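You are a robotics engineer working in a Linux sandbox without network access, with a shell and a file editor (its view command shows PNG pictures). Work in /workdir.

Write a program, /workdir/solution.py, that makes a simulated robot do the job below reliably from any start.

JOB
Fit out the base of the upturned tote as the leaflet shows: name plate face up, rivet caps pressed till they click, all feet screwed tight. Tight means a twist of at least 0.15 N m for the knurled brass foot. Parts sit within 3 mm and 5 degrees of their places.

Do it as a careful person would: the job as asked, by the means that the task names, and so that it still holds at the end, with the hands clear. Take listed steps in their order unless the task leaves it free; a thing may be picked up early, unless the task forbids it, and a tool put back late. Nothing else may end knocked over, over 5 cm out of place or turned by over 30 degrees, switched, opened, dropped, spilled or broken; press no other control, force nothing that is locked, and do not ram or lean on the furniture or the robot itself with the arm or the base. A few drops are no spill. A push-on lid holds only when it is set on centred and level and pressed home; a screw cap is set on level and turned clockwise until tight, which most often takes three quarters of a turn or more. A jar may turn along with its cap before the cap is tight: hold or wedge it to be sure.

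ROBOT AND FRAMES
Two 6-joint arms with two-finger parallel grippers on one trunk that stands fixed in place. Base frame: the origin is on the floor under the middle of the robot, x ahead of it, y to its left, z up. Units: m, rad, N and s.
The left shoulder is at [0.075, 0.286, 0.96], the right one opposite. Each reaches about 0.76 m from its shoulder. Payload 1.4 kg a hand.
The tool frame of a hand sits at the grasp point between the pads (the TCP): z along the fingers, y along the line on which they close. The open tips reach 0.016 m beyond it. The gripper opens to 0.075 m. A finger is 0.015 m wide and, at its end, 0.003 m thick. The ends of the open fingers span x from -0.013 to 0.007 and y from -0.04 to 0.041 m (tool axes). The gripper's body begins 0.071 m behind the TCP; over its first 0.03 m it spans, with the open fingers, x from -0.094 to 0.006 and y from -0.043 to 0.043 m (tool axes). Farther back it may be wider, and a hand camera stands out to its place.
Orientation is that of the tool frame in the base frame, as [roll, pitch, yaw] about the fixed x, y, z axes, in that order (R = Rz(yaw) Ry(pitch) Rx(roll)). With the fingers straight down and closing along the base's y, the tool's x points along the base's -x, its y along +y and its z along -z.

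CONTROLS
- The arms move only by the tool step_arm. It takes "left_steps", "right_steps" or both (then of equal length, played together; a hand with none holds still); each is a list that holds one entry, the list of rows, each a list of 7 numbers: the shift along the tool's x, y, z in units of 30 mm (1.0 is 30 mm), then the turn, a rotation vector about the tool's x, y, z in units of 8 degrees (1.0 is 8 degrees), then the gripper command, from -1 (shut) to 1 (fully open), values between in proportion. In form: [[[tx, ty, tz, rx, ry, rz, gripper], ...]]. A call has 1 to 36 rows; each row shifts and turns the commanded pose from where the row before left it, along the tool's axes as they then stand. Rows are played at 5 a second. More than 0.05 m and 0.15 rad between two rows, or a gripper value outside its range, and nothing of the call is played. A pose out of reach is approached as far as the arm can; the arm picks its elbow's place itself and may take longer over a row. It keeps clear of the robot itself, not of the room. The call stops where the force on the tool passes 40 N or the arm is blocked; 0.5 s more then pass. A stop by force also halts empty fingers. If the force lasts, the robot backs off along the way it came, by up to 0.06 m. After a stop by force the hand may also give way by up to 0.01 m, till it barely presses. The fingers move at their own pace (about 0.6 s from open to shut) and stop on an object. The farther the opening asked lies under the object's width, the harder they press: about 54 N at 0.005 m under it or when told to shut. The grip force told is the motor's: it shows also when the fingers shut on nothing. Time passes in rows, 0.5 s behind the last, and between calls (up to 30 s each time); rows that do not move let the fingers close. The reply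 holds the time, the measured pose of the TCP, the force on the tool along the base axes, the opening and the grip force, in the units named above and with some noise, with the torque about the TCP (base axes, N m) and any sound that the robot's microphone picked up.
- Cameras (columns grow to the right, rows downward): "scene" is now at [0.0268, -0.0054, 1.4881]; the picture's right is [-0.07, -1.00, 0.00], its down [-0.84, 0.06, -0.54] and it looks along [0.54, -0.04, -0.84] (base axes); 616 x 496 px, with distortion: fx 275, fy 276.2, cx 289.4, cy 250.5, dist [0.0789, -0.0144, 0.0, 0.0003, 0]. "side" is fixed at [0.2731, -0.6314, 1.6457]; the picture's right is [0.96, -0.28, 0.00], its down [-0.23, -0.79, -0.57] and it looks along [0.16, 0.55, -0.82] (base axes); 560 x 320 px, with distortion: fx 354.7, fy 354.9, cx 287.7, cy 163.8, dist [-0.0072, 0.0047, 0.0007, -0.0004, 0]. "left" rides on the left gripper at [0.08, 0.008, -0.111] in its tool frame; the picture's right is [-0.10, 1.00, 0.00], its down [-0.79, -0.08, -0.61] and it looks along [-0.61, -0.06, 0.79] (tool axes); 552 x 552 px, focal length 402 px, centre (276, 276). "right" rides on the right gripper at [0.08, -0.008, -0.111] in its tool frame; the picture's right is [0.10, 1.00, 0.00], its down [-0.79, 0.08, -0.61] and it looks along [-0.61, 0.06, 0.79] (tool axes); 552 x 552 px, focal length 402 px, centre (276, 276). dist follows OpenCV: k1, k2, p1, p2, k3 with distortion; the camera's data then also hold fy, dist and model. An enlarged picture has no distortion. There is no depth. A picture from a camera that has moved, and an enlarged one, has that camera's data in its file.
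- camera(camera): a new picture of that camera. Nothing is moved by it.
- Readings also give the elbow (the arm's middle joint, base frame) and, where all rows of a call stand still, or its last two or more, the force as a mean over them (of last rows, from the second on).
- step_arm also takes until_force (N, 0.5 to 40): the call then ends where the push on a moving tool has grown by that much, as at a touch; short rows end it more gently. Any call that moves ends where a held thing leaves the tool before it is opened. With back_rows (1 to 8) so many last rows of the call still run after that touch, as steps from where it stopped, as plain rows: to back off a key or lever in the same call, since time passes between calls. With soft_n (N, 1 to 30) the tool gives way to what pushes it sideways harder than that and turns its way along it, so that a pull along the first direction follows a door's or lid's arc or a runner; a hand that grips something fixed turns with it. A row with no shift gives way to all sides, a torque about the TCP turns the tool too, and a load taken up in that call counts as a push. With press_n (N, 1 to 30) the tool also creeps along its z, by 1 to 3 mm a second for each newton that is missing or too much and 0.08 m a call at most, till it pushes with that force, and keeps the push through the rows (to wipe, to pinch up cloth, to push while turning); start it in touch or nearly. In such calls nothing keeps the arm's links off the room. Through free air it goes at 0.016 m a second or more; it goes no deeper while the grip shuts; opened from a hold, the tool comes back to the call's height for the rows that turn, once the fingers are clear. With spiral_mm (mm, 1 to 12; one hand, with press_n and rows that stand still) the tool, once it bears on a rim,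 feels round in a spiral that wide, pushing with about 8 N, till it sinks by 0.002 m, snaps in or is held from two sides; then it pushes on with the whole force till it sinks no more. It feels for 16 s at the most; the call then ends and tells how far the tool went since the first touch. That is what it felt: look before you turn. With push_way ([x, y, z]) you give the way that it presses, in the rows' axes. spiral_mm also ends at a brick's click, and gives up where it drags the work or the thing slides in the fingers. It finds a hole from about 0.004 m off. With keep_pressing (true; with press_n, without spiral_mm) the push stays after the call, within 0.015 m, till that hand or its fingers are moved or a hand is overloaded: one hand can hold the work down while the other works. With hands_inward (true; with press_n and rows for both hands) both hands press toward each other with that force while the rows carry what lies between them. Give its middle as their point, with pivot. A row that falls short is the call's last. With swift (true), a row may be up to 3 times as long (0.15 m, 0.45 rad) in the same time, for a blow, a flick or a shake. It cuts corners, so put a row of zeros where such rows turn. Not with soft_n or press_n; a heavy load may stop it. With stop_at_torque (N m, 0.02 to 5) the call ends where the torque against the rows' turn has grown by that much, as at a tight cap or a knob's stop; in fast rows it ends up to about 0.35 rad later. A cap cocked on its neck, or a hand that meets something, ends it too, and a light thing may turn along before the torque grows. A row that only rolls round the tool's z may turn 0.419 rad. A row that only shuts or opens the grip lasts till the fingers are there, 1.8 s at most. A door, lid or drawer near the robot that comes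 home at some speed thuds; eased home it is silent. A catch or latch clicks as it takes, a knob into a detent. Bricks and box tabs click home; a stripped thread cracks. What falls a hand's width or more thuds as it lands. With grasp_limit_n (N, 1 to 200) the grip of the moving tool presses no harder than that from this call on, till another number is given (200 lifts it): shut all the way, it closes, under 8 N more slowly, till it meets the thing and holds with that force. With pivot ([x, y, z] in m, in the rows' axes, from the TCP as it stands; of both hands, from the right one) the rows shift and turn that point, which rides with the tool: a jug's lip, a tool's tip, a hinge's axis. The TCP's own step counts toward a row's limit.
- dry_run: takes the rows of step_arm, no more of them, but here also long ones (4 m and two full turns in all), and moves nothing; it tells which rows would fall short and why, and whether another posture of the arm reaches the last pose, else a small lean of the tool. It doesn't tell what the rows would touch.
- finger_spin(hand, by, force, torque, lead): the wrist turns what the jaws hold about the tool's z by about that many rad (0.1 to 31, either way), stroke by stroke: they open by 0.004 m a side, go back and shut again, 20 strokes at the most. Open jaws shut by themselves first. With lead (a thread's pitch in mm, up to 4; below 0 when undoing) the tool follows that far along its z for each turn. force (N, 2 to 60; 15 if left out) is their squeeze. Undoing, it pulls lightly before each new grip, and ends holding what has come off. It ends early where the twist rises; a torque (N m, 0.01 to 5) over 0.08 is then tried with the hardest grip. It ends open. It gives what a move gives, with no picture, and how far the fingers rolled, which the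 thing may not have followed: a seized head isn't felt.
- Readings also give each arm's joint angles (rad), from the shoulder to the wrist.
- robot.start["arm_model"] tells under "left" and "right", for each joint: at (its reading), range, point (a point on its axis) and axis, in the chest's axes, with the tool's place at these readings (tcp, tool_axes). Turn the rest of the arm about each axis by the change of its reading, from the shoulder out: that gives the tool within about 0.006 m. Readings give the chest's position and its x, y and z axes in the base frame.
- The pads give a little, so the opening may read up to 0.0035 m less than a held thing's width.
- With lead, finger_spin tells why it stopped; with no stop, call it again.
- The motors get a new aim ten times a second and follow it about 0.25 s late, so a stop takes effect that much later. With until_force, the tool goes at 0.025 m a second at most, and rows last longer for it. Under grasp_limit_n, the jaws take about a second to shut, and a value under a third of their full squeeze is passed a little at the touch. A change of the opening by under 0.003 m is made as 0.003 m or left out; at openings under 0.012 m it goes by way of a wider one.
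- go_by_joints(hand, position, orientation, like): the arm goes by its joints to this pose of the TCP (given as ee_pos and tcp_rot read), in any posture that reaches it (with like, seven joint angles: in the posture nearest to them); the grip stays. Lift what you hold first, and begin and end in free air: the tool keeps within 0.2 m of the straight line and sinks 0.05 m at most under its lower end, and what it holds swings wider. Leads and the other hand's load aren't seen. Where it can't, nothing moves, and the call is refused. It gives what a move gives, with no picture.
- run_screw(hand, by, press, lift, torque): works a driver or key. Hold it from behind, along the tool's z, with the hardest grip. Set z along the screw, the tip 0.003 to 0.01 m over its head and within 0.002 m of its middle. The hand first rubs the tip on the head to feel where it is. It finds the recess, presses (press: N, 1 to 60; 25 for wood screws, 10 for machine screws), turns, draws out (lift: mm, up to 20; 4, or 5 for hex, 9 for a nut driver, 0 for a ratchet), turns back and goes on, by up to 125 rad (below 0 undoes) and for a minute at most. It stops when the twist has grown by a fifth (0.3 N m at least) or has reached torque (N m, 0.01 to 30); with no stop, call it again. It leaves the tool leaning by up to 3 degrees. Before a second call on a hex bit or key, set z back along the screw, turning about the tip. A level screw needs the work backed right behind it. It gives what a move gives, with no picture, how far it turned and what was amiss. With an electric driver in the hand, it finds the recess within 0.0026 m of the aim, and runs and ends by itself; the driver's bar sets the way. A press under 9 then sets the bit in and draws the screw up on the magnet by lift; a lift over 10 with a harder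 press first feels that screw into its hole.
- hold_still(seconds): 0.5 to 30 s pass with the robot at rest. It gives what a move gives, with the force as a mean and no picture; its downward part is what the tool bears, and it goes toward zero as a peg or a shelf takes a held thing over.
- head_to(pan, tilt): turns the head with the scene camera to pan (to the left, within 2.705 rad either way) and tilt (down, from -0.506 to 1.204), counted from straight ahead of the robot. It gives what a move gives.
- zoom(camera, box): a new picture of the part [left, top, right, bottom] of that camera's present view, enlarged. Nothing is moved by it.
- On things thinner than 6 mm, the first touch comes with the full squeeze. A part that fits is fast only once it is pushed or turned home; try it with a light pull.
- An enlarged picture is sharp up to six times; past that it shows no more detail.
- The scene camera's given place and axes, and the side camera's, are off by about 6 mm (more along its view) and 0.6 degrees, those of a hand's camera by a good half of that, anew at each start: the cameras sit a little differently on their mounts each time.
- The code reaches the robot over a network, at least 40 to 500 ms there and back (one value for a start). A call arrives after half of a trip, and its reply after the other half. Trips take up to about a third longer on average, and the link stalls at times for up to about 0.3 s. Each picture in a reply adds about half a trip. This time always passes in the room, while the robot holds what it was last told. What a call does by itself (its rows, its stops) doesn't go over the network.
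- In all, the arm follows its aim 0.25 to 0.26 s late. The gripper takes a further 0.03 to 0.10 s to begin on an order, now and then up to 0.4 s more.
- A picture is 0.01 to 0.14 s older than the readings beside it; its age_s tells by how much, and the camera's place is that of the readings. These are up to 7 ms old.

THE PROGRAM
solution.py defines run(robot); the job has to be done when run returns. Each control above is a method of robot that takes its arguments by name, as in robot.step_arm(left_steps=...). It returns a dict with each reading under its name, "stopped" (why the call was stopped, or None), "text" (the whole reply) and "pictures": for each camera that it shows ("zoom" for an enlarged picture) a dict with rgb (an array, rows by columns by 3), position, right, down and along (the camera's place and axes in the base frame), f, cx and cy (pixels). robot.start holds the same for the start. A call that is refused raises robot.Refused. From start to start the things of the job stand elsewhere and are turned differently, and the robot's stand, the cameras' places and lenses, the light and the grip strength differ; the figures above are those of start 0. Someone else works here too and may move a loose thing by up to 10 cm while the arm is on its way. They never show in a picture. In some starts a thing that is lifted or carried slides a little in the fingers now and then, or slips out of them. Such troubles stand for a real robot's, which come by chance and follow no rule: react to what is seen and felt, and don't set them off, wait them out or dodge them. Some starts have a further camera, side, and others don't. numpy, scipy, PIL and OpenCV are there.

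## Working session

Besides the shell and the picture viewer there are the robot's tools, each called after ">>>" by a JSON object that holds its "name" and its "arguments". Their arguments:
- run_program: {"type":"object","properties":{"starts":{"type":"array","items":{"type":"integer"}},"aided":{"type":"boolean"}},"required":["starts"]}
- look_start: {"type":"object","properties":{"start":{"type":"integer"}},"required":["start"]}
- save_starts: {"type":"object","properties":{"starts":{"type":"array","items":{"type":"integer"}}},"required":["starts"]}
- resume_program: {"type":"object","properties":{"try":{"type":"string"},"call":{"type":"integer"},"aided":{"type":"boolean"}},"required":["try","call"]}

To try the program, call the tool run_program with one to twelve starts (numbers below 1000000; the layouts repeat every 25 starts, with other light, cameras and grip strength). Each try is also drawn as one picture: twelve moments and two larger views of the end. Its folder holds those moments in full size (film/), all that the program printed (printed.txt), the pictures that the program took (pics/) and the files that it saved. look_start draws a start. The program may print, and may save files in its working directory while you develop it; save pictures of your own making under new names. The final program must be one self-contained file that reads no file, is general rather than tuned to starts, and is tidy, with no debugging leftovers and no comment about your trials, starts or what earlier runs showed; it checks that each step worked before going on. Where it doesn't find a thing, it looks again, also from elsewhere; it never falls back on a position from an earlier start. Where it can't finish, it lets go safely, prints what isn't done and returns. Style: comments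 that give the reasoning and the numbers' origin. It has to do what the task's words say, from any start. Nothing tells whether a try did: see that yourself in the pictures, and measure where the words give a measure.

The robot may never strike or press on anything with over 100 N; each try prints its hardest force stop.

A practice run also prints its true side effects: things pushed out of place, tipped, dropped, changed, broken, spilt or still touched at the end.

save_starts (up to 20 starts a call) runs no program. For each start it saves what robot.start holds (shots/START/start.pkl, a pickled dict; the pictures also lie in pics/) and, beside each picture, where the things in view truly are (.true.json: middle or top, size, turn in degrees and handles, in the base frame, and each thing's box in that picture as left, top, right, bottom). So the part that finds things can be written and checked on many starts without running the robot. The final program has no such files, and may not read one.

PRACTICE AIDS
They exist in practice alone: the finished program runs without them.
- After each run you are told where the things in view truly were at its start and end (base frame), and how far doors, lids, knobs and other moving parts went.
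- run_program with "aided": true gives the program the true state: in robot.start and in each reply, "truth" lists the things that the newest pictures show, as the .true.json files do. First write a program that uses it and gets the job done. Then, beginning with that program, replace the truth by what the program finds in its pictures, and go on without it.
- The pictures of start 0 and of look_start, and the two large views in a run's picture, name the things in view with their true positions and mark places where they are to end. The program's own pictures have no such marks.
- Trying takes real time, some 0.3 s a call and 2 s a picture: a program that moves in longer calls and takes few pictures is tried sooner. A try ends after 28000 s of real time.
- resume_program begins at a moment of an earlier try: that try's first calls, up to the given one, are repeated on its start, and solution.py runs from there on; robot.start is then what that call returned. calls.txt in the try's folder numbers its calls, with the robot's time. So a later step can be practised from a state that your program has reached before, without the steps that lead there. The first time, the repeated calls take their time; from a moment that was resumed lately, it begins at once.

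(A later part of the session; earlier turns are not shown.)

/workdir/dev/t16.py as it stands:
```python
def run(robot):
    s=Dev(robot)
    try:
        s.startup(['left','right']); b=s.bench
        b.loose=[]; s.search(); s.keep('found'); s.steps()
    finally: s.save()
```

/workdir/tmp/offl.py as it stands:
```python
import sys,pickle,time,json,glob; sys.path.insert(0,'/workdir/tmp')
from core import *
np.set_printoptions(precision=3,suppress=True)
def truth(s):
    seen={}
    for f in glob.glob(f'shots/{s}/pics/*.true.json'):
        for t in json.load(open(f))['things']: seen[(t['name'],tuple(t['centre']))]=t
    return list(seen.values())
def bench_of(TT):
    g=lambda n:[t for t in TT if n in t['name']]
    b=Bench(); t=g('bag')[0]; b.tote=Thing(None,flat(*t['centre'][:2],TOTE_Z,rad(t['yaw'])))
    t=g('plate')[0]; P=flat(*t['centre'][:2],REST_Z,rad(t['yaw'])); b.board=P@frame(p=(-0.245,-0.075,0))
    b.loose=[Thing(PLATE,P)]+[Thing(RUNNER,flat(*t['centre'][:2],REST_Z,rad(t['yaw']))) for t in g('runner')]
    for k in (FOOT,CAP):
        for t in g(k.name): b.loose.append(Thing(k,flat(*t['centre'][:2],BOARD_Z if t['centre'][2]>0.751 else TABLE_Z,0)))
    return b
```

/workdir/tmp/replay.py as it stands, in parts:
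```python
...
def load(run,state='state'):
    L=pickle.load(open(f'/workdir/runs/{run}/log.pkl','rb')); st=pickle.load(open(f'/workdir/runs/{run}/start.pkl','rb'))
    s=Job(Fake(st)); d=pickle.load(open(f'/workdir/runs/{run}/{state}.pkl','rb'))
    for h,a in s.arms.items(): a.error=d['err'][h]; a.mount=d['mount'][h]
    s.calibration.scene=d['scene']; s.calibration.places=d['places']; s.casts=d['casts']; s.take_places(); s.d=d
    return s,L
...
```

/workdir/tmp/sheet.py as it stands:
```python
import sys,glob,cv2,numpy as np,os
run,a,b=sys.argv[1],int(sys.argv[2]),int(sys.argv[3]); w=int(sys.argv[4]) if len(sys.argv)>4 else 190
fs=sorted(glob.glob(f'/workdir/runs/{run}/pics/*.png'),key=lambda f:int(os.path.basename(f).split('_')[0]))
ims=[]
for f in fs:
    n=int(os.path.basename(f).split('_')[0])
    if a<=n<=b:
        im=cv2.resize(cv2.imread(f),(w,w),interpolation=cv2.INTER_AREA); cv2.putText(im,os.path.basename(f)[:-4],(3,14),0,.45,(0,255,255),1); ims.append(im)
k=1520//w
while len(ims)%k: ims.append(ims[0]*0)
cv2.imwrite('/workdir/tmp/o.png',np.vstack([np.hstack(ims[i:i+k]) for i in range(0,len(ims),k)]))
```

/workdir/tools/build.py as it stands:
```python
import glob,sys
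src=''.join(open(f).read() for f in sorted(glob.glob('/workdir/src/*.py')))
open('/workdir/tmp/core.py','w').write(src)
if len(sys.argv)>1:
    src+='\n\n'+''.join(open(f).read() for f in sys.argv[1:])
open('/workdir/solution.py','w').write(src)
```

View /workdir/tmp/o.png

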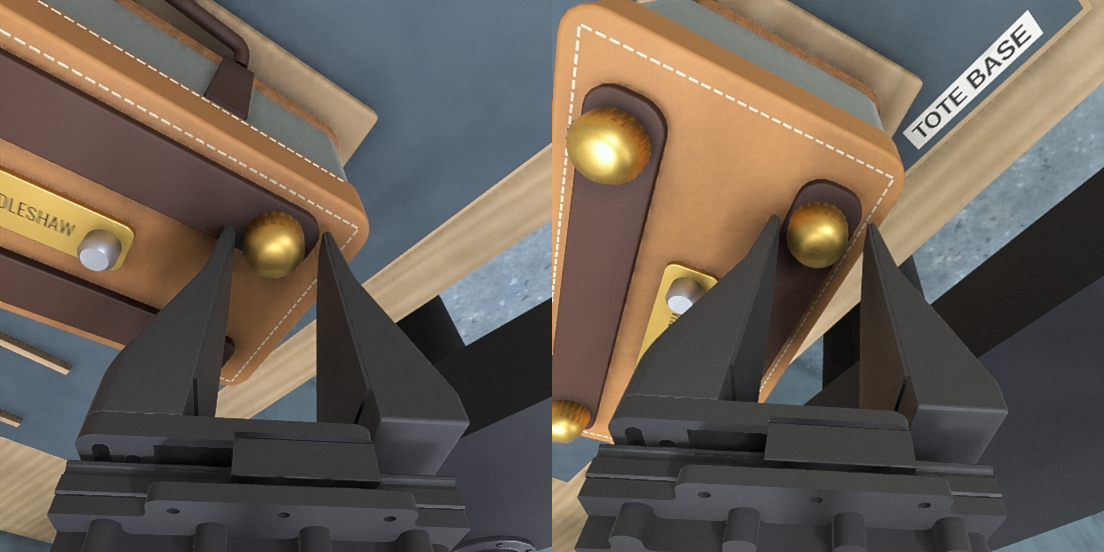

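>>> {"name": "run_program", "arguments": {"starts": [44,36]}}

```text
start 44: the program ran to its end; ended at 2240 s after 1532 calls; force stops 0; side effects: none; picture: runs/060_start44/film.png
truly, at the start (base frame, m): upturned tote bag middle [0.543, -0.069, 0.818], turned -90.0 degrees; leather runner middle [0.437, 0.205, 0.759], turned -90.0 degrees; leather runner middle [0.503, 0.205, 0.759], turned -90.0 degrees; brass name plate middle [0.5, -0.295, 0.758], turned -90.0 degrees; rivet cap middle [0.321, -0.17, 0.754], turned -4.0 degrees; rivet cap middle [0.462, -0.366, 0.754], turned 154.0 degrees; knurled brass foot middle [0.386, 0.096, 0.757], turned -169.0 degrees; knurled brass foot middle [0.4, -0.153, 0.757], turned 50.0 degrees; knurled brass foot middle [0.47, -0.413, 0.757], turned -43.0 degrees; knurled brass foot middle [0.542, -0.349, 0.757], turned 89.0 degrees; tote job board middle [0.425, -0.05, 0.748], turned -90.0 degrees
truly, at the end (base frame, m): upturned tote bag middle [0.543, -0.069, 0.818], turned -90.0 degrees; leather runner middle [0.581, -0.069, 0.876], turned -90.0 degrees; leather runner middle [0.506, -0.068, 0.876], turned -90.0 degrees; brass name plate middle [0.544, -0.069, 0.875], turned -90.0 degrees; rivet cap middle [0.543, -0.038, 0.883], turned 85.0 degrees; rivet cap middle [0.543, -0.1, 0.883], turned -101.0 degrees; knurled brass foot middle [0.58, -0.154, 0.887], turned -148.0 degrees; knurled brass foot middle [0.58, 0.016, 0.887], turned 51.0 degrees; knurled brass foot middle [0.506, 0.016, 0.887], turned 97.0 degrees; knurled brass foot middle [0.506, -0.154, 0.887], turned 108.0 degrees
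Fitted a plate.
Fitted a cap.
Fitted a cap.
Fitted a runner.
Fitted a runner.
Fitting a foot: the foot is out of reach.
Fitted a foot.
Fitted a foot.
Fitted a foot.
Fitted a foot.
All parts are fitted.

start 36: the program ran to its end; ended at 2279 s after 1267 calls; force stops 0; side effects: none; picture: runs/060_start36/film.png
truly, at the start (base frame, m): upturned tote bag middle [0.51, -0.168, 0.818], turned 82.0 degrees; leather runner middle [0.492, 0.127, 0.759], turned -89.0 degrees; leather runner middle [0.558, 0.128, 0.759], turned -89.0 degrees; brass name plate middle [0.562, -0.372, 0.758], turned -89.0 degrees; rivet cap middle [0.309, -0.366, 0.745], turned -146.0 degrees; rivet cap middle [0.549, -0.478, 0.754], turned -2.0 degrees; knurled brass foot middle [0.411, 0.187, 0.757], turned 78.0 degrees; knurled brass foot middle [0.391, 0.111, 0.757], turned -94.0 degrees; knurled brass foot middle [0.6, -0.374, 0.757], turned -2.0 degrees; knurled brass foot middle [0.463, -0.473, 0.757], turned 132.0 degrees; tote job board middle [0.483, -0.128, 0.748], turned -89.0 degrees
truly, at the end (base frame, m): upturned tote bag middle [0.482, -0.196, 0.818], turned 98.0 degrees; leather runner middle [0.519, -0.191, 0.876], turned 99.0 degrees; leather runner middle [0.446, -0.201, 0.876], turned -81.0 degrees; brass name plate middle [0.482, -0.196, 0.875], turned -82.0 degrees; rivet cap middle [0.478, -0.166, 0.883], turned 114.0 degrees; rivet cap middle [0.487, -0.227, 0.883], turned -121.0 degrees; knurled brass foot middle [0.458, -0.286, 0.887], turned -48.0 degrees; knurled brass foot middle [0.506, -0.107, 0.887], turned -120.0 degrees; knurled brass foot middle [0.433, -0.118, 0.887], turned -96.0 degrees; knurled brass foot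 middle [0.531, -0.275, 0.887], turned -17.0 degrees
Fitted a plate.
Fitted a cap.
Fitted a cap.
Fitting a runner: the way was cut short: stopped in row 4 (left hand): the held thing left the tool; the commanded pose is now the measured one.
Fitting a runner: a move was stopped: stopped in row 3 (right hand): the held thing left the tool; the commanded pose is now the measured one.
Fitting a runner: the runner cannot be brought on as it is held.
Fitted a runner.
Fitted a runner.
Fitting a foot: the way was cut short: stopped in row 6 (right hand): the held thing left the tool; the commanded pose is now the measured one.
Fitted a foot.
Fitting a foot: the foot is not where it was.
Fitted a foot.
Fitted a foot.
Fitted a foot.
All parts are fitted.
```

```bash
cd /workdir; awk '{$1="";$2="";$3="";print}' runs/060_start44/calls.txt | cut -c1-70 | sed 's/[0-9]\+/N/g' | sort | uniq -c | sort -rn | head; python3 -c "
import random; r=random.SystemRandom(); n=[r.randrange(100,1000000) for _ in range(8)]; print(n,[x%25 for x in n])"
```

```text
   1224    step_arm
    213    camera
     76    zoom
     16    hold_still
      3    head_to
[816138, 104006, 766879, 33837, 967404, 310328, 962502, 516991] [13, 6, 4, 12, 4, 3, 2, 16]
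```

View /workdir/runs/060_start36/film.png

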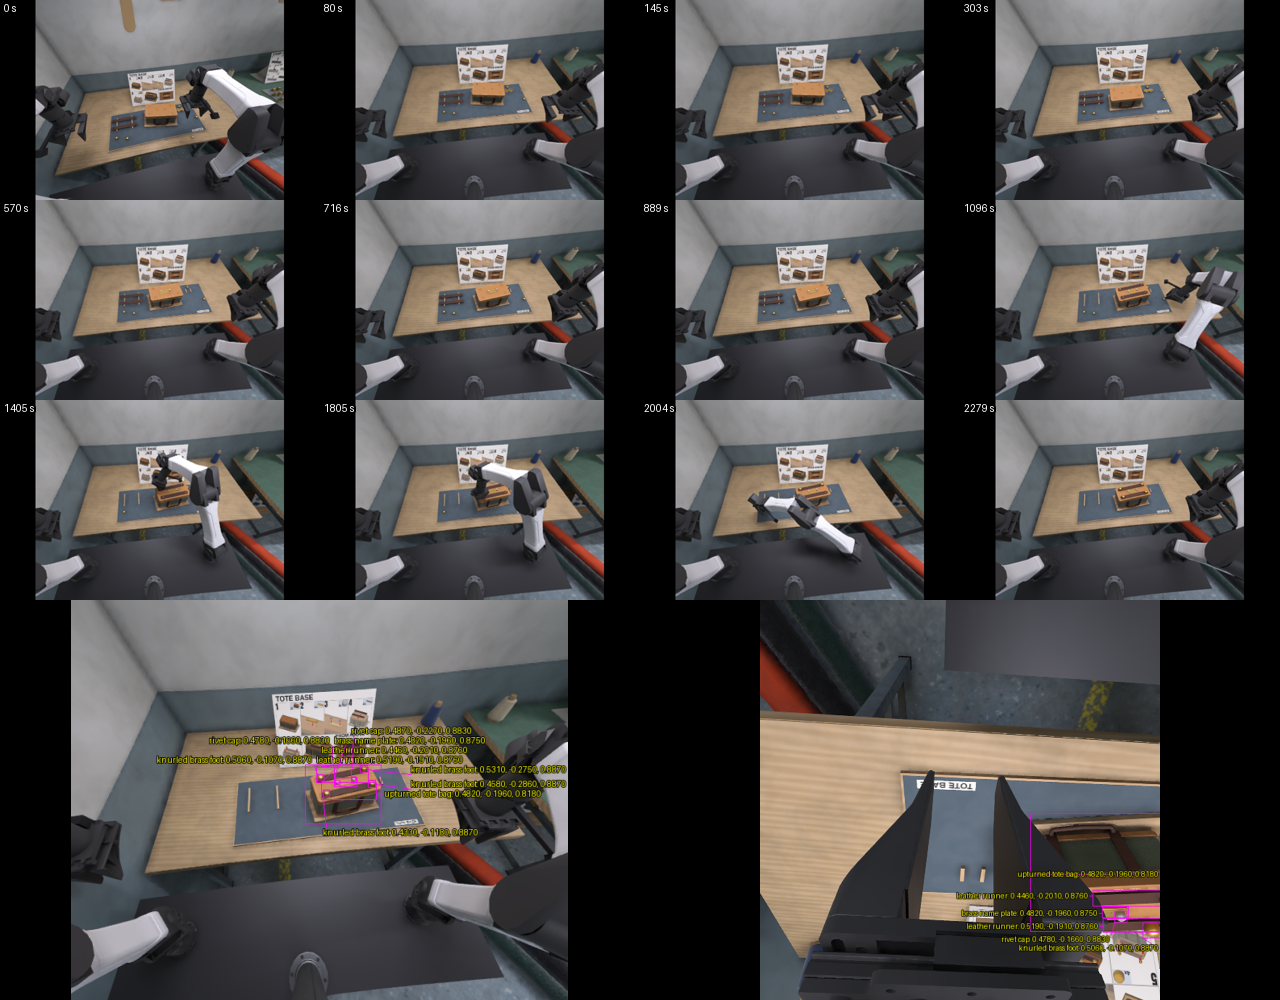

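>>> {"name": "run_program", "arguments": {"starts": [816138,104006]}}

```text
start 816138: the program ran to its end; ended at 1427 s after 561 calls; force stops 0; side effects: none; picture: runs/061_start816138/film.png
truly, at the start (base frame, m): upturned tote bag middle [0.564, -0.044, 0.818], turned 79.0 degrees; leather runner middle [0.437, 0.255, 0.759], turned -90.0 degrees; leather runner middle [0.503, 0.255, 0.759], turned -90.0 degrees; brass name plate middle [0.5, -0.245, 0.758], turned -90.0 degrees; rivet cap middle [0.418, -0.182, 0.754], turned -97.0 degrees; rivet cap middle [0.422, -0.27, 0.754], turned 110.0 degrees; knurled brass foot middle [0.56, 0.199, 0.757], turned -149.0 degrees; knurled brass foot middle [0.366, 0.235, 0.757], turned -140.0 degrees; knurled brass foot middle [0.278, -0.149, 0.757], turned -116.0 degrees; knurled brass foot middle [0.521, -0.325, 0.757], turned -12.0 degrees; tote job board middle [0.425, 0.0, 0.748], turned -90.0 degrees
truly, at the end (base frame, m): upturned tote bag middle [0.564, -0.044, 0.818], turned 79.0 degrees; leather runner middle [0.601, -0.051, 0.876], turned -101.0 degrees; leather runner middle [0.528, -0.036, 0.876], turned -101.0 degrees; brass name plate middle [0.564, -0.044, 0.875], turned -101.0 degrees; rivet cap middle [0.57, -0.013, 0.883], turned -5.0 degrees; rivet cap middle [0.558, -0.074, 0.883], turned -162.0 degrees; knurled brass foot middle [0.616, 0.033, 0.891], turned -70.0 degrees; knurled brass foot middle [0.325, 0.205, 0.759], turned 3.0 degrees; knurled brass foot middle [0.278, -0.149, 0.757], turned -116.0 degrees; knurled brass foot middle [0.521, -0.325, 0.757], turned -12.0 degrees
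Fitted a plate.
Fitted a cap.
Fitted a cap.
Fitted a runner.
Fitted a runner.
Fitting a foot: the way was cut short: stopped in row 9 (left hand): the held thing left the tool; the commanded pose is now the measured one.
Fitting a foot: the foot is not where it was.
Fitting a foot: the foot is not where it was.
Fitting a foot: the foot is out of reach.
Fitting a foot: the foot is out of reach.
Fitting a foot: the foot is out of reach.
Fitting a foot: the foot is out of reach.
Fitting a foot: the foot is out of reach.
Fitting a foot: the foot is out of reach.
Fitting a foot: the foot is out of reach.
Fitting a foot: the foot is out of reach.
Fitting a foot: the foot is out of reach.
Giving up: a foot could not be fitted.
Not fitted: 4 x foot.

start 104006: the program ran to its end; ended at 1952 s after 1139 calls; force stops 0; side effects: none; picture: runs/061_start104006/film.png
truly, at the start (base frame, m): upturned tote bag middle [0.423, -0.066, 0.818], turned -95.0 degrees; leather runner middle [0.438, 0.209, 0.759], turned -95.0 degrees; leather runner middle [0.503, 0.203, 0.759], turned -95.0 degrees; brass name plate middle [0.458, -0.295, 0.758], turned -95.0 degrees; rivet cap middle [0.277, -0.255, 0.754], turned 58.0 degrees; rivet cap middle [0.373, -0.359, 0.754], turned 152.0 degrees; knurled brass foot middle [0.3, 0.144, 0.757], turned -100.0 degrees; knurled brass foot middle [0.292, 0.272, 0.757], turned 9.0 degrees; knurled brass foot middle [0.549, -0.019, 0.757], turned 49.0 degrees; knurled brass foot middle [0.288, -0.364, 0.757], turned -153.0 degrees; tote job board middle [0.404, -0.045, 0.748], turned -95.0 degrees
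truly, at the end (base frame, m): upturned tote bag middle [0.421, -0.125, 0.818], turned -93.0 degrees; leather runner middle [0.458, -0.126, 0.876], turned -93.0 degrees; leather runner middle [0.384, -0.122, 0.876], turned -93.0 degrees; brass name plate middle [0.421, -0.124, 0.875], turned -93.0 degrees; rivet cap middle [0.419, -0.156, 0.883], turned 145.0 degrees; rivet cap middle [0.422, -0.094, 0.883], turned 21.0 degrees; knurled brass foot middle [0.462, -0.042, 0.887], turned 84.0 degrees; knurled brass foot middle [0.388, -0.038, 0.887], turned -174.0 degrees; knurled brass foot middle [0.379, -0.208, 0.887], turned -98.0 degrees; knurled brass foot middle [0.453, -0.212, 0.887], turned -70.0 degrees
Fitted a plate.
Fitted a cap.
Fitted a cap.
Fitted a runner.
Fitted a runner.
Fitted a foot.
Fitting a foot: the hand is held up.
Fitting a foot: the way was cut short: stopped in row 25 (right hand): the held thing left the tool; the commanded pose is now the measured one.
Fitted a foot.
Fitted a foot.
Fitted a foot.
All parts are fitted.
```

```bash
cd /workdir; cmp solution.py final_v3.py && echo same; ls runs/061_start816138/pics | wc -l; ls runs/061_start104006/pics | grep scene.png | tr '\n' ' '; echo; ls runs/061_start816138/pics | grep scene.png | tr '\n' ' '; cat tmp/sim1.py
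```

```text
same
368
000_scene.png 006_scene.png 080_scene.png 167_scene.png 196_scene.png 667_scene.png 799_scene.png 840_scene.png 867_scene.png 890_scene.png 
000_scene.png 006_scene.png 085_scene.png 424_scene.png 432_scene.png 447_scene.png 455_scene.png 472_scene.png 480_scene.png 543_scene.png 552_scene.png 561_scene.png 570_scene.png 579_scene.png 588_scene.png 597_scene.png 606_scene.png import sys; sys.path.insert(0,'tmp')
from offl import *
import core
class Fake:
    Refused=KeyError
    def __init__(s,start): s.start=start
class Sim(Job):
    def note(s,*w):
        if w[0] in ('room','places','runner'): print('  ',*w)
    def pick(s,arm,part,grip):
        s.working=arm; s.H=squared(part.kind,inv(grip(part.T))@part.T); s.held=part; s.bench.loose.remove(part)
    def put_down(s,arm,S):
        part,s.held=s.held,None; part.T=tipped(part.kind,S); s.bench.loose.append(part); print('   put at',part.T[:2,3])
    def walk_tote(s,goal): s.bench.tote.T=goal
def full_truth(n):
    TT=truth(n)
    import os,re
    extra=json.load(open('tmp/extra.json')) if os.path.exists('tmp/extra.json') else {}
    return TT+extra.get(str(n),[])
def make(n):
    s=Sim(Fake(pickle.load(open(f'shots/{n}/start.pkl','rb')))); TT=full_truth(n); b=s.bench=bench_of(TT)
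    b.board[2,3]=BOARD_Z
    for p in b.loose:
        if p.kind.round:
            t=min([t for t in TT if p.kind.name in t['name']],key=lambda t:norm(np.array(t['centre'][:2])-p.T[:2,3]))
            if t['tilt']>170: p.T=p.T@frame(rot([np.pi,0,0]),(0,0,p.kind.height))
            elif t['tilt']>10:
                d=np.sign(t['centre'][0]-b.board[0,3]); p.T=frame(rot([0,d*rad(t['tilt']),0]),t['centre'])@frame(p=(0,0,-p.kind.height/2))
    return s
def tipped(kind,S):
    z=S[:3,2]; t=np.arccos(z[2]); goal=0 if t<rad(45) else np.pi if t>rad(125) else rad(92)
    ax=np.cross(UP,z); R=rot(unit(ax)*(goal-t))@S[:3,:3] if norm(ax)>1e-6 else S[:3,:3]
    T=frame(R,S[:3,3]); return shifted(T,(BOARD_Z-lowest(kind,T))*UP)
def play(s,log=print):
    b=s.bench; worst=0
    for kind,seats in STEPS.items():
        for seat in s.hardest_first(seats):
            out=[]; t0=time.time()
            if not any(p.kind is kind for p in b.loose): log('  ',kind.name,'unknown'); continue
            for leg in range(6):
                try: arm,part,grip=s.choose(kind,seat)
                except Trouble as e: out.append('NO GRIP'); worst=np.inf; break
                P=grip(part.T); H=squared(kind,inv(P)@part.T); c0=strain(arm,P,opening(kind),s.obstacles(arm,part))
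                b.loose.remove(part); cost,(to,S)=s.plan(part,seat).going_on(arm,H)
                out.append(f"{arm.hand[0]} {part.T[:2,3].round(2)} tilt {np.degrees(part.tilt):.0f} grip {c0:.1f} lean {np.degrees(lean_in_hand(H)):.0f} {'seat' if to else 'DOWN'} {cost:.1f}")
                if S is None: worst=np.inf; break
                if to:
                    b.fitted.append((kind,seat))
                    if kind is FOOT:
                        c=min((stroke(a,frame(p=(b.tote.T@seat)[:3,3]),s.obstacles(a,seat)) for a in s.arms.values()),key=lambda w:w[0])
                        out.append('NO STROKE' if np.isinf(c[0]) else f'stroke {c[0]:.1f} lean {np.degrees(c[1]):.0f} by {np.degrees(c[2]-c[3]):.0f}')
                    break
                part.T=tipped(kind,S) if kind.round else S; b.loose.append(part)
            log('  ',kind.name,f'{time.time()-t0:.0f}s',' | '.join(out))
if __name__=='__main__':
    for n in map(int,sys.argv[1:]):
        print('layout',n); s=make(n)
        t0=time.time(); s.make_room(); print('   room time',round(time.time()-t0))
        play(s); sys.stdout.flush()
```

View /workdir/runs/061_start104006/film.png

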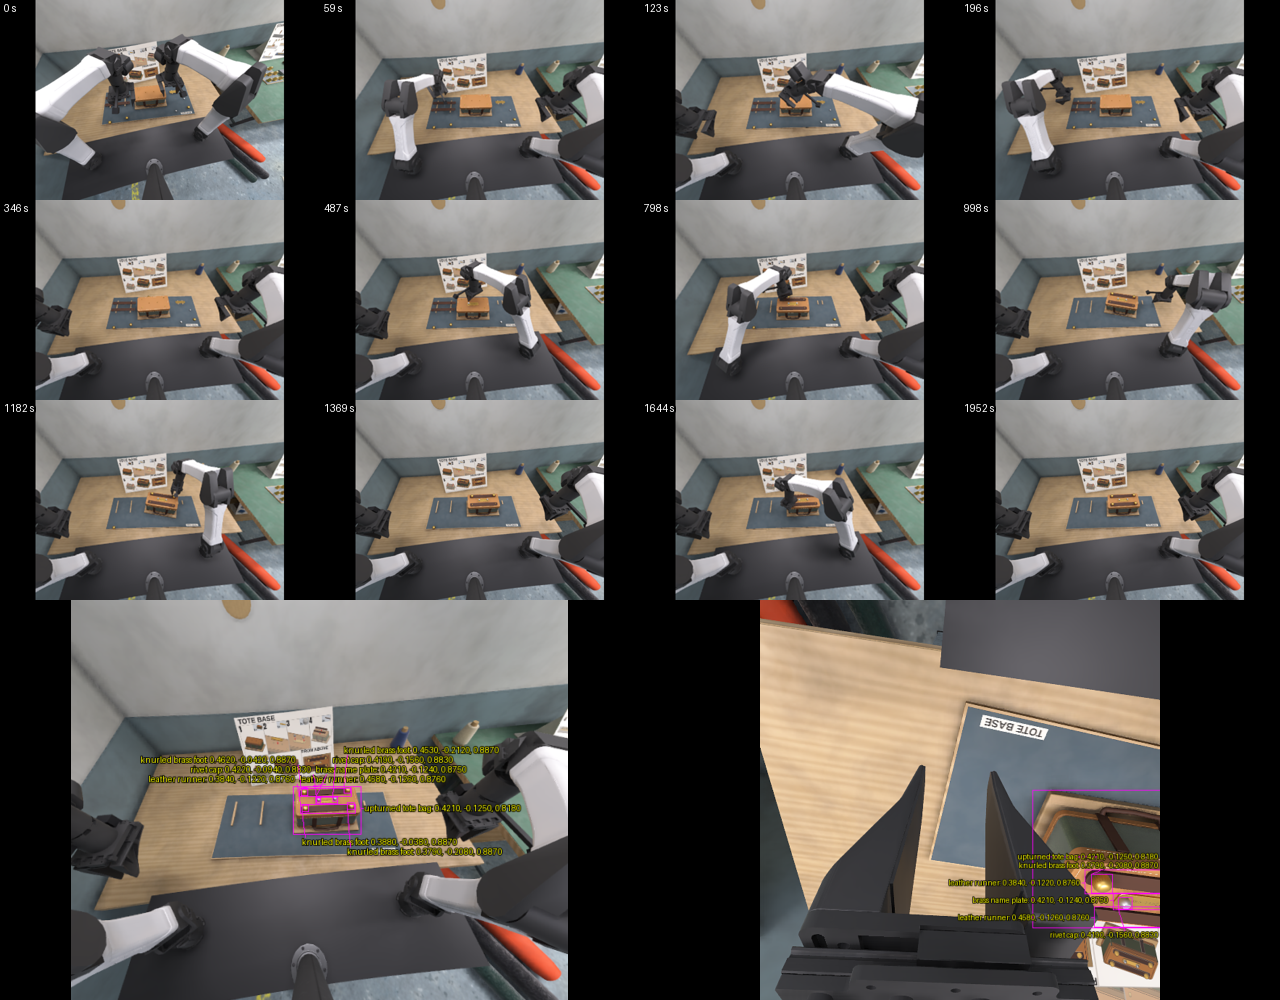

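View /workdir/runs/061_start816138/film.png

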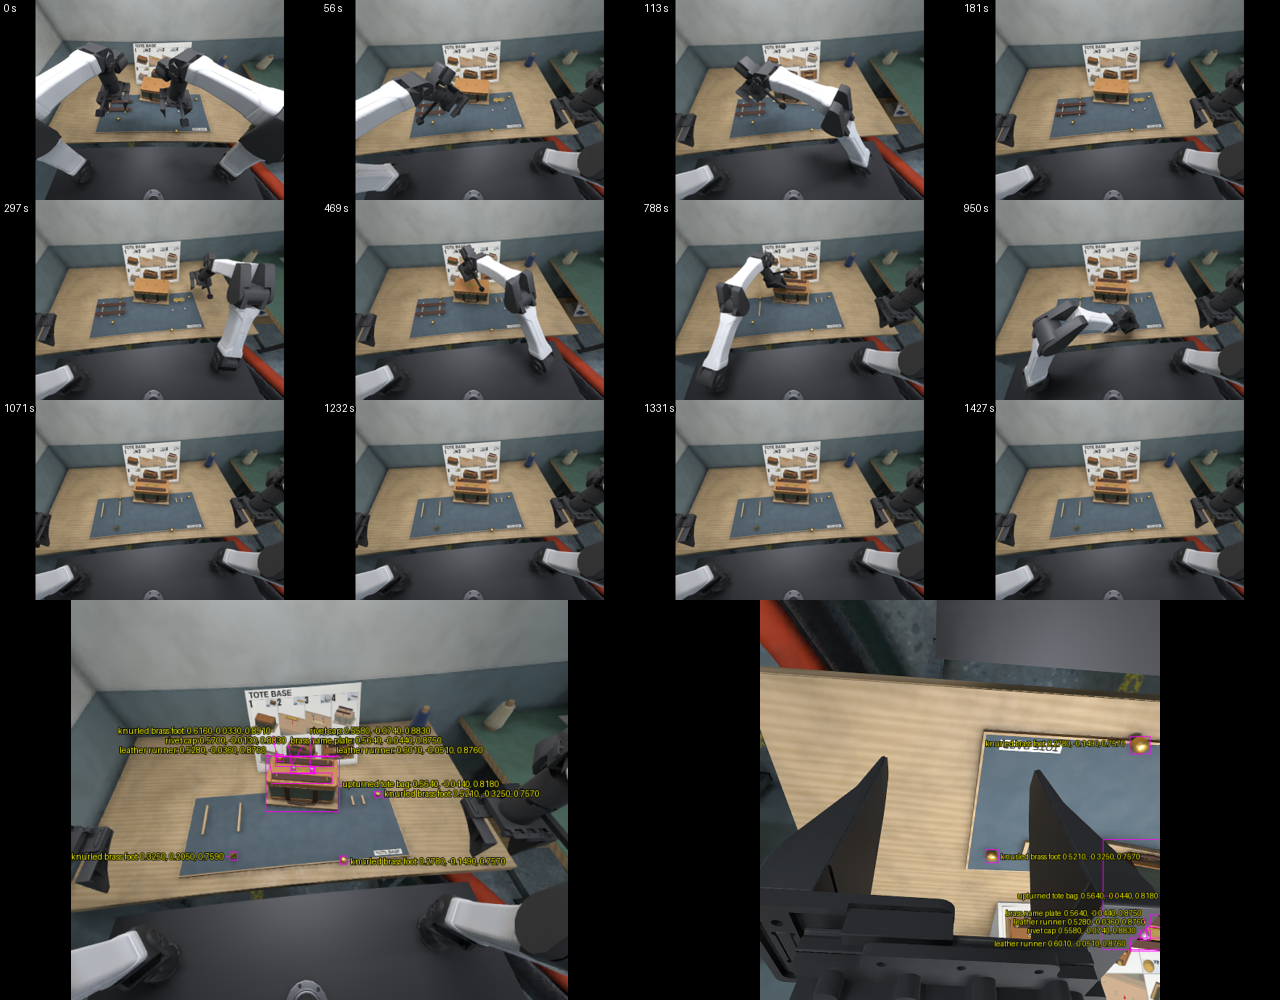

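>>> {"name": "save_starts", "arguments": {"starts": [816138,104006,20,21,22,23,24,44]}}

```text
shots/816138: start.pkl, pics/000_scene.true.json, pics/000_right.true.json, pics/000_left.true.json, pics/000_side.true.json
shots/104006: start.pkl, pics/000_scene.true.json, pics/000_right.true.json, pics/000_left.true.json, pics/000_side.true.json
shots/20: start.pkl, pics/000_scene.true.json, pics/000_right.true.json, pics/000_left.true.json, pics/000_side.true.json
shots/21: start.pkl, pics/000_scene.true.json, pics/000_right.true.json, pics/000_left.true.json, pics/000_side.true.json
shots/22: start.pkl, pics/000_scene.true.json, pics/000_right.true.json, pics/000_left.true.json, pics/000_side.true.json
shots/23: start.pkl, pics/000_scene.true.json, pics/000_right.true.json, pics/000_left.true.json, pics/000_side.true.json
shots/24: start.pkl, pics/000_scene.true.json, pics/000_right.true.json, pics/000_left.true.json, pics/000_side.true.json
shots/44: start.pkl, pics/000_scene.true.json, pics/000_right.true.json, pics/000_left.true.json, pics/000_side.true.json
```

```bash
cd /workdir && cat src/b_dims.py; cp solution.py /tmp/keep.py; python3 tools/build.py dev/common.py dev/t16.py; cp /tmp/keep.py solution.py; timeout 500 python3 tmp/sim1.py 816138 2>&1 | cut -c1-260; cat tmp/offl.py | head -40
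```

```text
# ---------------------------------------------------------------------------------------------------------------
# Sizes of the bench, the kit and the hand (m), measured in enlarged pictures. Where things stand is always looked up.
# ---------------------------------------------------------------------------------------------------------------
TABLE_Z = 0.740
BOARD_Z = 0.749
REST_Z = 0.757                      # top of the slats on which the plate and the runners wait
PLINTH_Z = 0.761                    # top of the wooden plate under the tote
HANDLES_Z = 0.780
TOTE_Z = 0.8745                     # leather face of the tote; the tote's frame lies in its middle, x along its length
BOARD_HALF = vec(0.370, 0.150)
MAT_HALF = vec(0.368, 0.1458)       # the blue mat on the board
TOTE_HALF = vec(0.120, 0.060)
PLINTH_HALF = vec(0.135, 0.078)
HANDLES_HALF = vec(0.052, 0.079)
STITCH_HALF = vec(0.1142, 0.0545)   # the white seam round the leather face
STUDS = [vec(x, y, 0.0) for x in (0.086, -0.086) for y in (0.037, -0.037)]
POSTS = [vec(x, 0.0, 0.0) for x in (0.031, -0.031)]
# In the board's frame (x along it to the robot's right): a white label on the mat; the four slats, and the room behind
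# the board that the leaflet takes.
LABEL, LABEL_HALF = frame(p=(0.303, -0.133, 0)), vec(0.046, 0.008)
FIXTURES = ([(0.245 + x, 0.075, (0.005, 0.025), REST_Z) for x in (-0.02, 0.02)]
            + [(-0.255 + x, 0.045, (0.005, 0.068), REST_Z) for x in (-0.059, 0.059)] + [(0, 0.45, (0.6, 0.2), 1.03)])

JAW_OPEN = 0.075
TIP_Z = 0.016                       # the fingers end this far beyond the TCP
TIP_CORNER = vec(0.007, 0.0016, 0.0135)  # corner of a fingertip nearest to the camera; y counts from the pad's face
DOWN = np.diag([-1.0, 1.0, -1.0])   # fingers down, camera on the robot's side
layout 816138
   runner [ 0.564 -0.044] 79 [1.99, 2.6]
   places [7.4] [0.0, 0.05, 0.0, 0.0]
   room [0. 0.] 0
   room time 21
   plate 11s r [ 0.5  -0.24] tilt 0 grip 0.0 lean 35 seat 2.3
   cap 8s r [ 0.42 -0.27] tilt 0 grip 0.0 lean 35 seat 0.5
   cap 3s r [ 0.42 -0.18] tilt 0 grip 0.0 lean 30 seat 0.2
   runner 88s r [0.44 0.26] tilt 0 grip 0.1 lean 45 seat 1.4
   runner 32s l [0.5  0.26] tilt 0 grip 0.0 lean -0 DOWN 2.5 | r [0.34 0.03] tilt 0 grip 0.0 lean 30 seat 0.3
   foot 36s l [ 0.28 -0.15] tilt 0 grip 0.0 lean 40 seat 1.0 | NO STROKE
   foot 16s r [ 0.52 -0.32] tilt 0 grip 0.0 lean 30 seat 0.3 | stroke 1.8 lean 35 by 80
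   foot 7s l [0.56 0.2 ] tilt 0 grip 0.0 lean 30 seat 0.2 | stroke 1.8 lean 35 by 80
   foot 5s r [0.37 0.24] tilt 0 grip 0.2 lean 35 seat 0.3 | stroke 1.3 lean 25 by 120
import sys,pickle,time,json,glob; sys.path.insert(0,'/workdir/tmp')
from core import *
np.set_printoptions(precision=3,suppress=True)
def truth(s):
    seen={}
    for f in glob.glob(f'shots/{s}/pics/*.true.json'):
        for t in json.load(open(f))['things']: seen[(t['name'],tuple(t['centre']))]=t
    return list(seen.values())
def bench_of(TT):
    g=lambda n:[t for t in TT if n in t['name']]
    b=Bench(); t=g('bag')[0]; b.tote=Thing(None,flat(*t['centre'][:2],TOTE_Z,rad(t['yaw'])))
    t=g('plate')[0]; P=flat(*t['centre'][:2],REST_Z,rad(t['yaw'])); b.board=P@frame(p=(-0.245,-0.075,0))
    b.loose=[Thing(PLATE,P)]+[Thing(RUNNER,flat(*t['centre'][:2],REST_Z,rad(t['yaw']))) for t in g('runner')]
    for k in (FOOT,CAP):
        for t in g(k.name): b.loose.append(Thing(k,flat(*t['centre'][:2],BOARD_Z if t['centre'][2]>0.751 else TABLE_Z,0)))
    return b
```

```bash
cd /workdir && python3 - <<'E'
import cv2,numpy as np,glob,os
d='runs/061_start104006/pics/'
ims=[]
for n in (80,167,196,667,799,840,867,890):
    a=cv2.imread(d+'%03d_scene.png'%n)[170:370,170:420]; a=cv2.resize(a,None,fx=1.6,fy=1.6,interpolation=cv2.INTER_CUBIC)
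    cv2.putText(a,str(n),(4,18),0,0.6,(0,255,255),2); ims.append(a)
cv2.imwrite('tmp/o.png',np.vstack([np.hstack(ims[:4]),np.hstack(ims[4:])]))
E
grep -n head_to runs/061_start104006/calls.txt
```

```text
3:3 13.8 s head_to
60:60 161.7 s head_to
136:136 348.0 s head_to
163:163 389.9 s head_to
617:617 1004.8 s head_to
745:745 1283.9 s head_to
786:786 1329.5 s head_to
813:813 1369.0 s head_to
836:836 1399.7 s head_to
```

View /workdir/tmp/o.png

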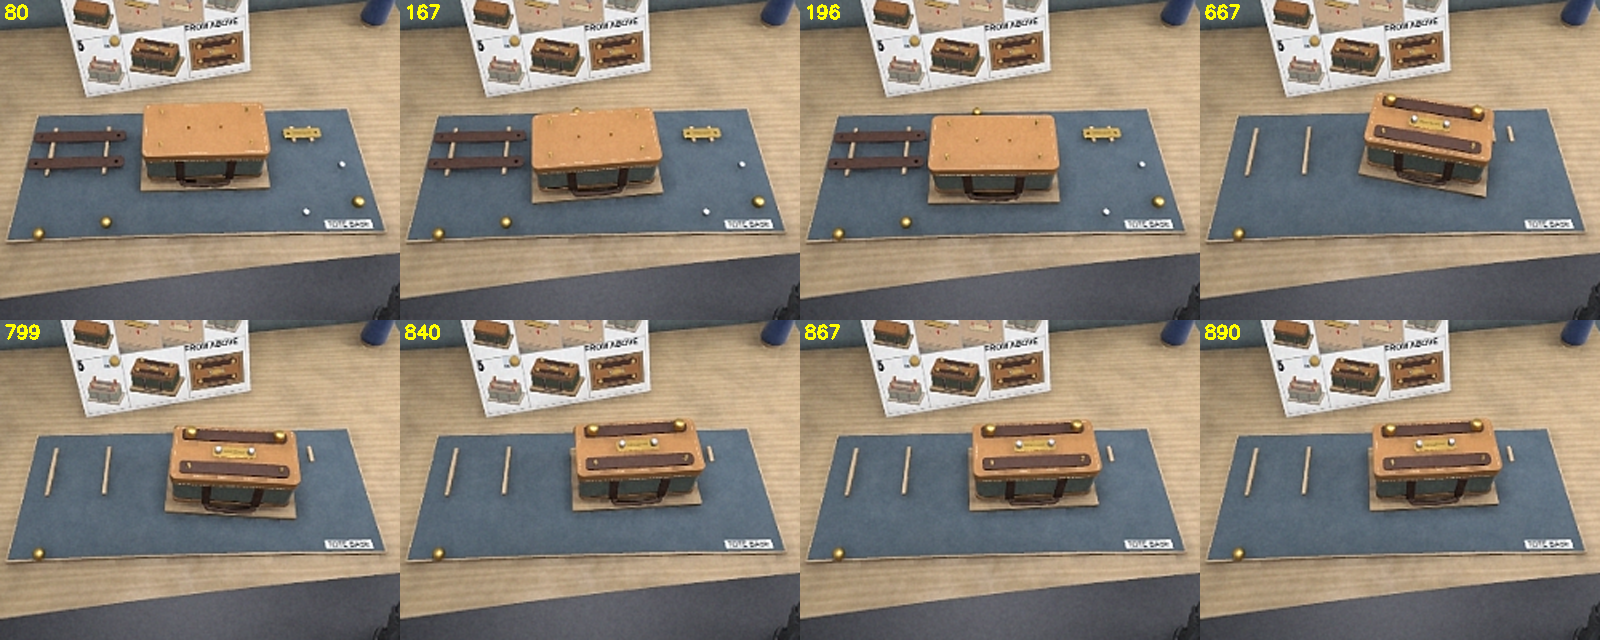

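```bash
cd /workdir && python3 tmp/sheet.py 061_start104006 590 680 300; sed -n '590,620p' runs/061_start104006/calls.txt | tr '\n' ';'; for f in $(ls runs/061_start104006/pics/6[0-7]*.json); do python3 -c "
import json,sys; d=json.load(open('$f')); print('$f'[-16:],[round(x,3) for x in d['position']])"; done
```

```text
590 975.0 s step_arm;591 975.8 s step_arm;592 975.9 s camera;593 976.1 s zoom;594 977.5 s step_arm;595 978.9 s step_arm;596 979.0 s camera;597 979.2 s zoom;598 980.2 s step_arm;599 981.0 s step_arm;600 981.8 s step_arm;601 982.6 s step_arm;602 982.7 s camera;603 982.9 s zoom;604 984.1 s step_arm;605 985.5 s step_arm;606 985.6 s camera;607 985.8 s zoom;608 986.8 s step_arm;609 987.6 s step_arm;610 988.4 s step_arm;611 989.2 s step_arm;612 990.2 s step_arm;613 991.4 s step_arm;614 997.9 s step_arm;615 999.1 s step_arm;616 1003.7 s step_arm;617 1004.8 s head_to;618 1004.8 s camera;619 1005.0 s zoom;620 1005.5 s zoom;cs/608_left.json [0.384, -0.058, 0.996]
cs/619_left.json [0.384, -0.055, 0.997]
cs/626_zoom.json [0.325, -0.298, 0.907]
cs/628_zoom.json [0.325, -0.297, 0.895]
cs/630_zoom.json [0.326, -0.297, 0.883]
cs/633_zoom.json [0.327, -0.297, 0.913]
s/636_right.json [0.355, -0.084, 1.042]
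cs/637_zoom.json [0.355, -0.084, 1.042]
s/640_right.json [0.355, -0.088, 1.025]
cs/641_zoom.json [0.355, -0.088, 1.025]
s/644_right.json [0.355, -0.088, 1.016]
cs/645_zoom.json [0.355, -0.088, 1.016]
s/650_right.json [0.358, -0.087, 1.024]
cs/651_zoom.json [0.358, -0.087, 1.024]
s/654_right.json [0.358, -0.087, 1.019]
cs/655_zoom.json [0.358, -0.087, 1.018]
s/667_scene.json [0.026, -0.007, 1.488]
cs/668_zoom.json [0.026, -0.007, 1.488]
cs/669_zoom.json [0.026, -0.007, 1.488]
s/672_right.json [0.287, -0.277, 1.081]
s/673_right.json [0.287, -0.277, 1.081]
s/676_right.json [0.481, -0.274, 1.037]
```

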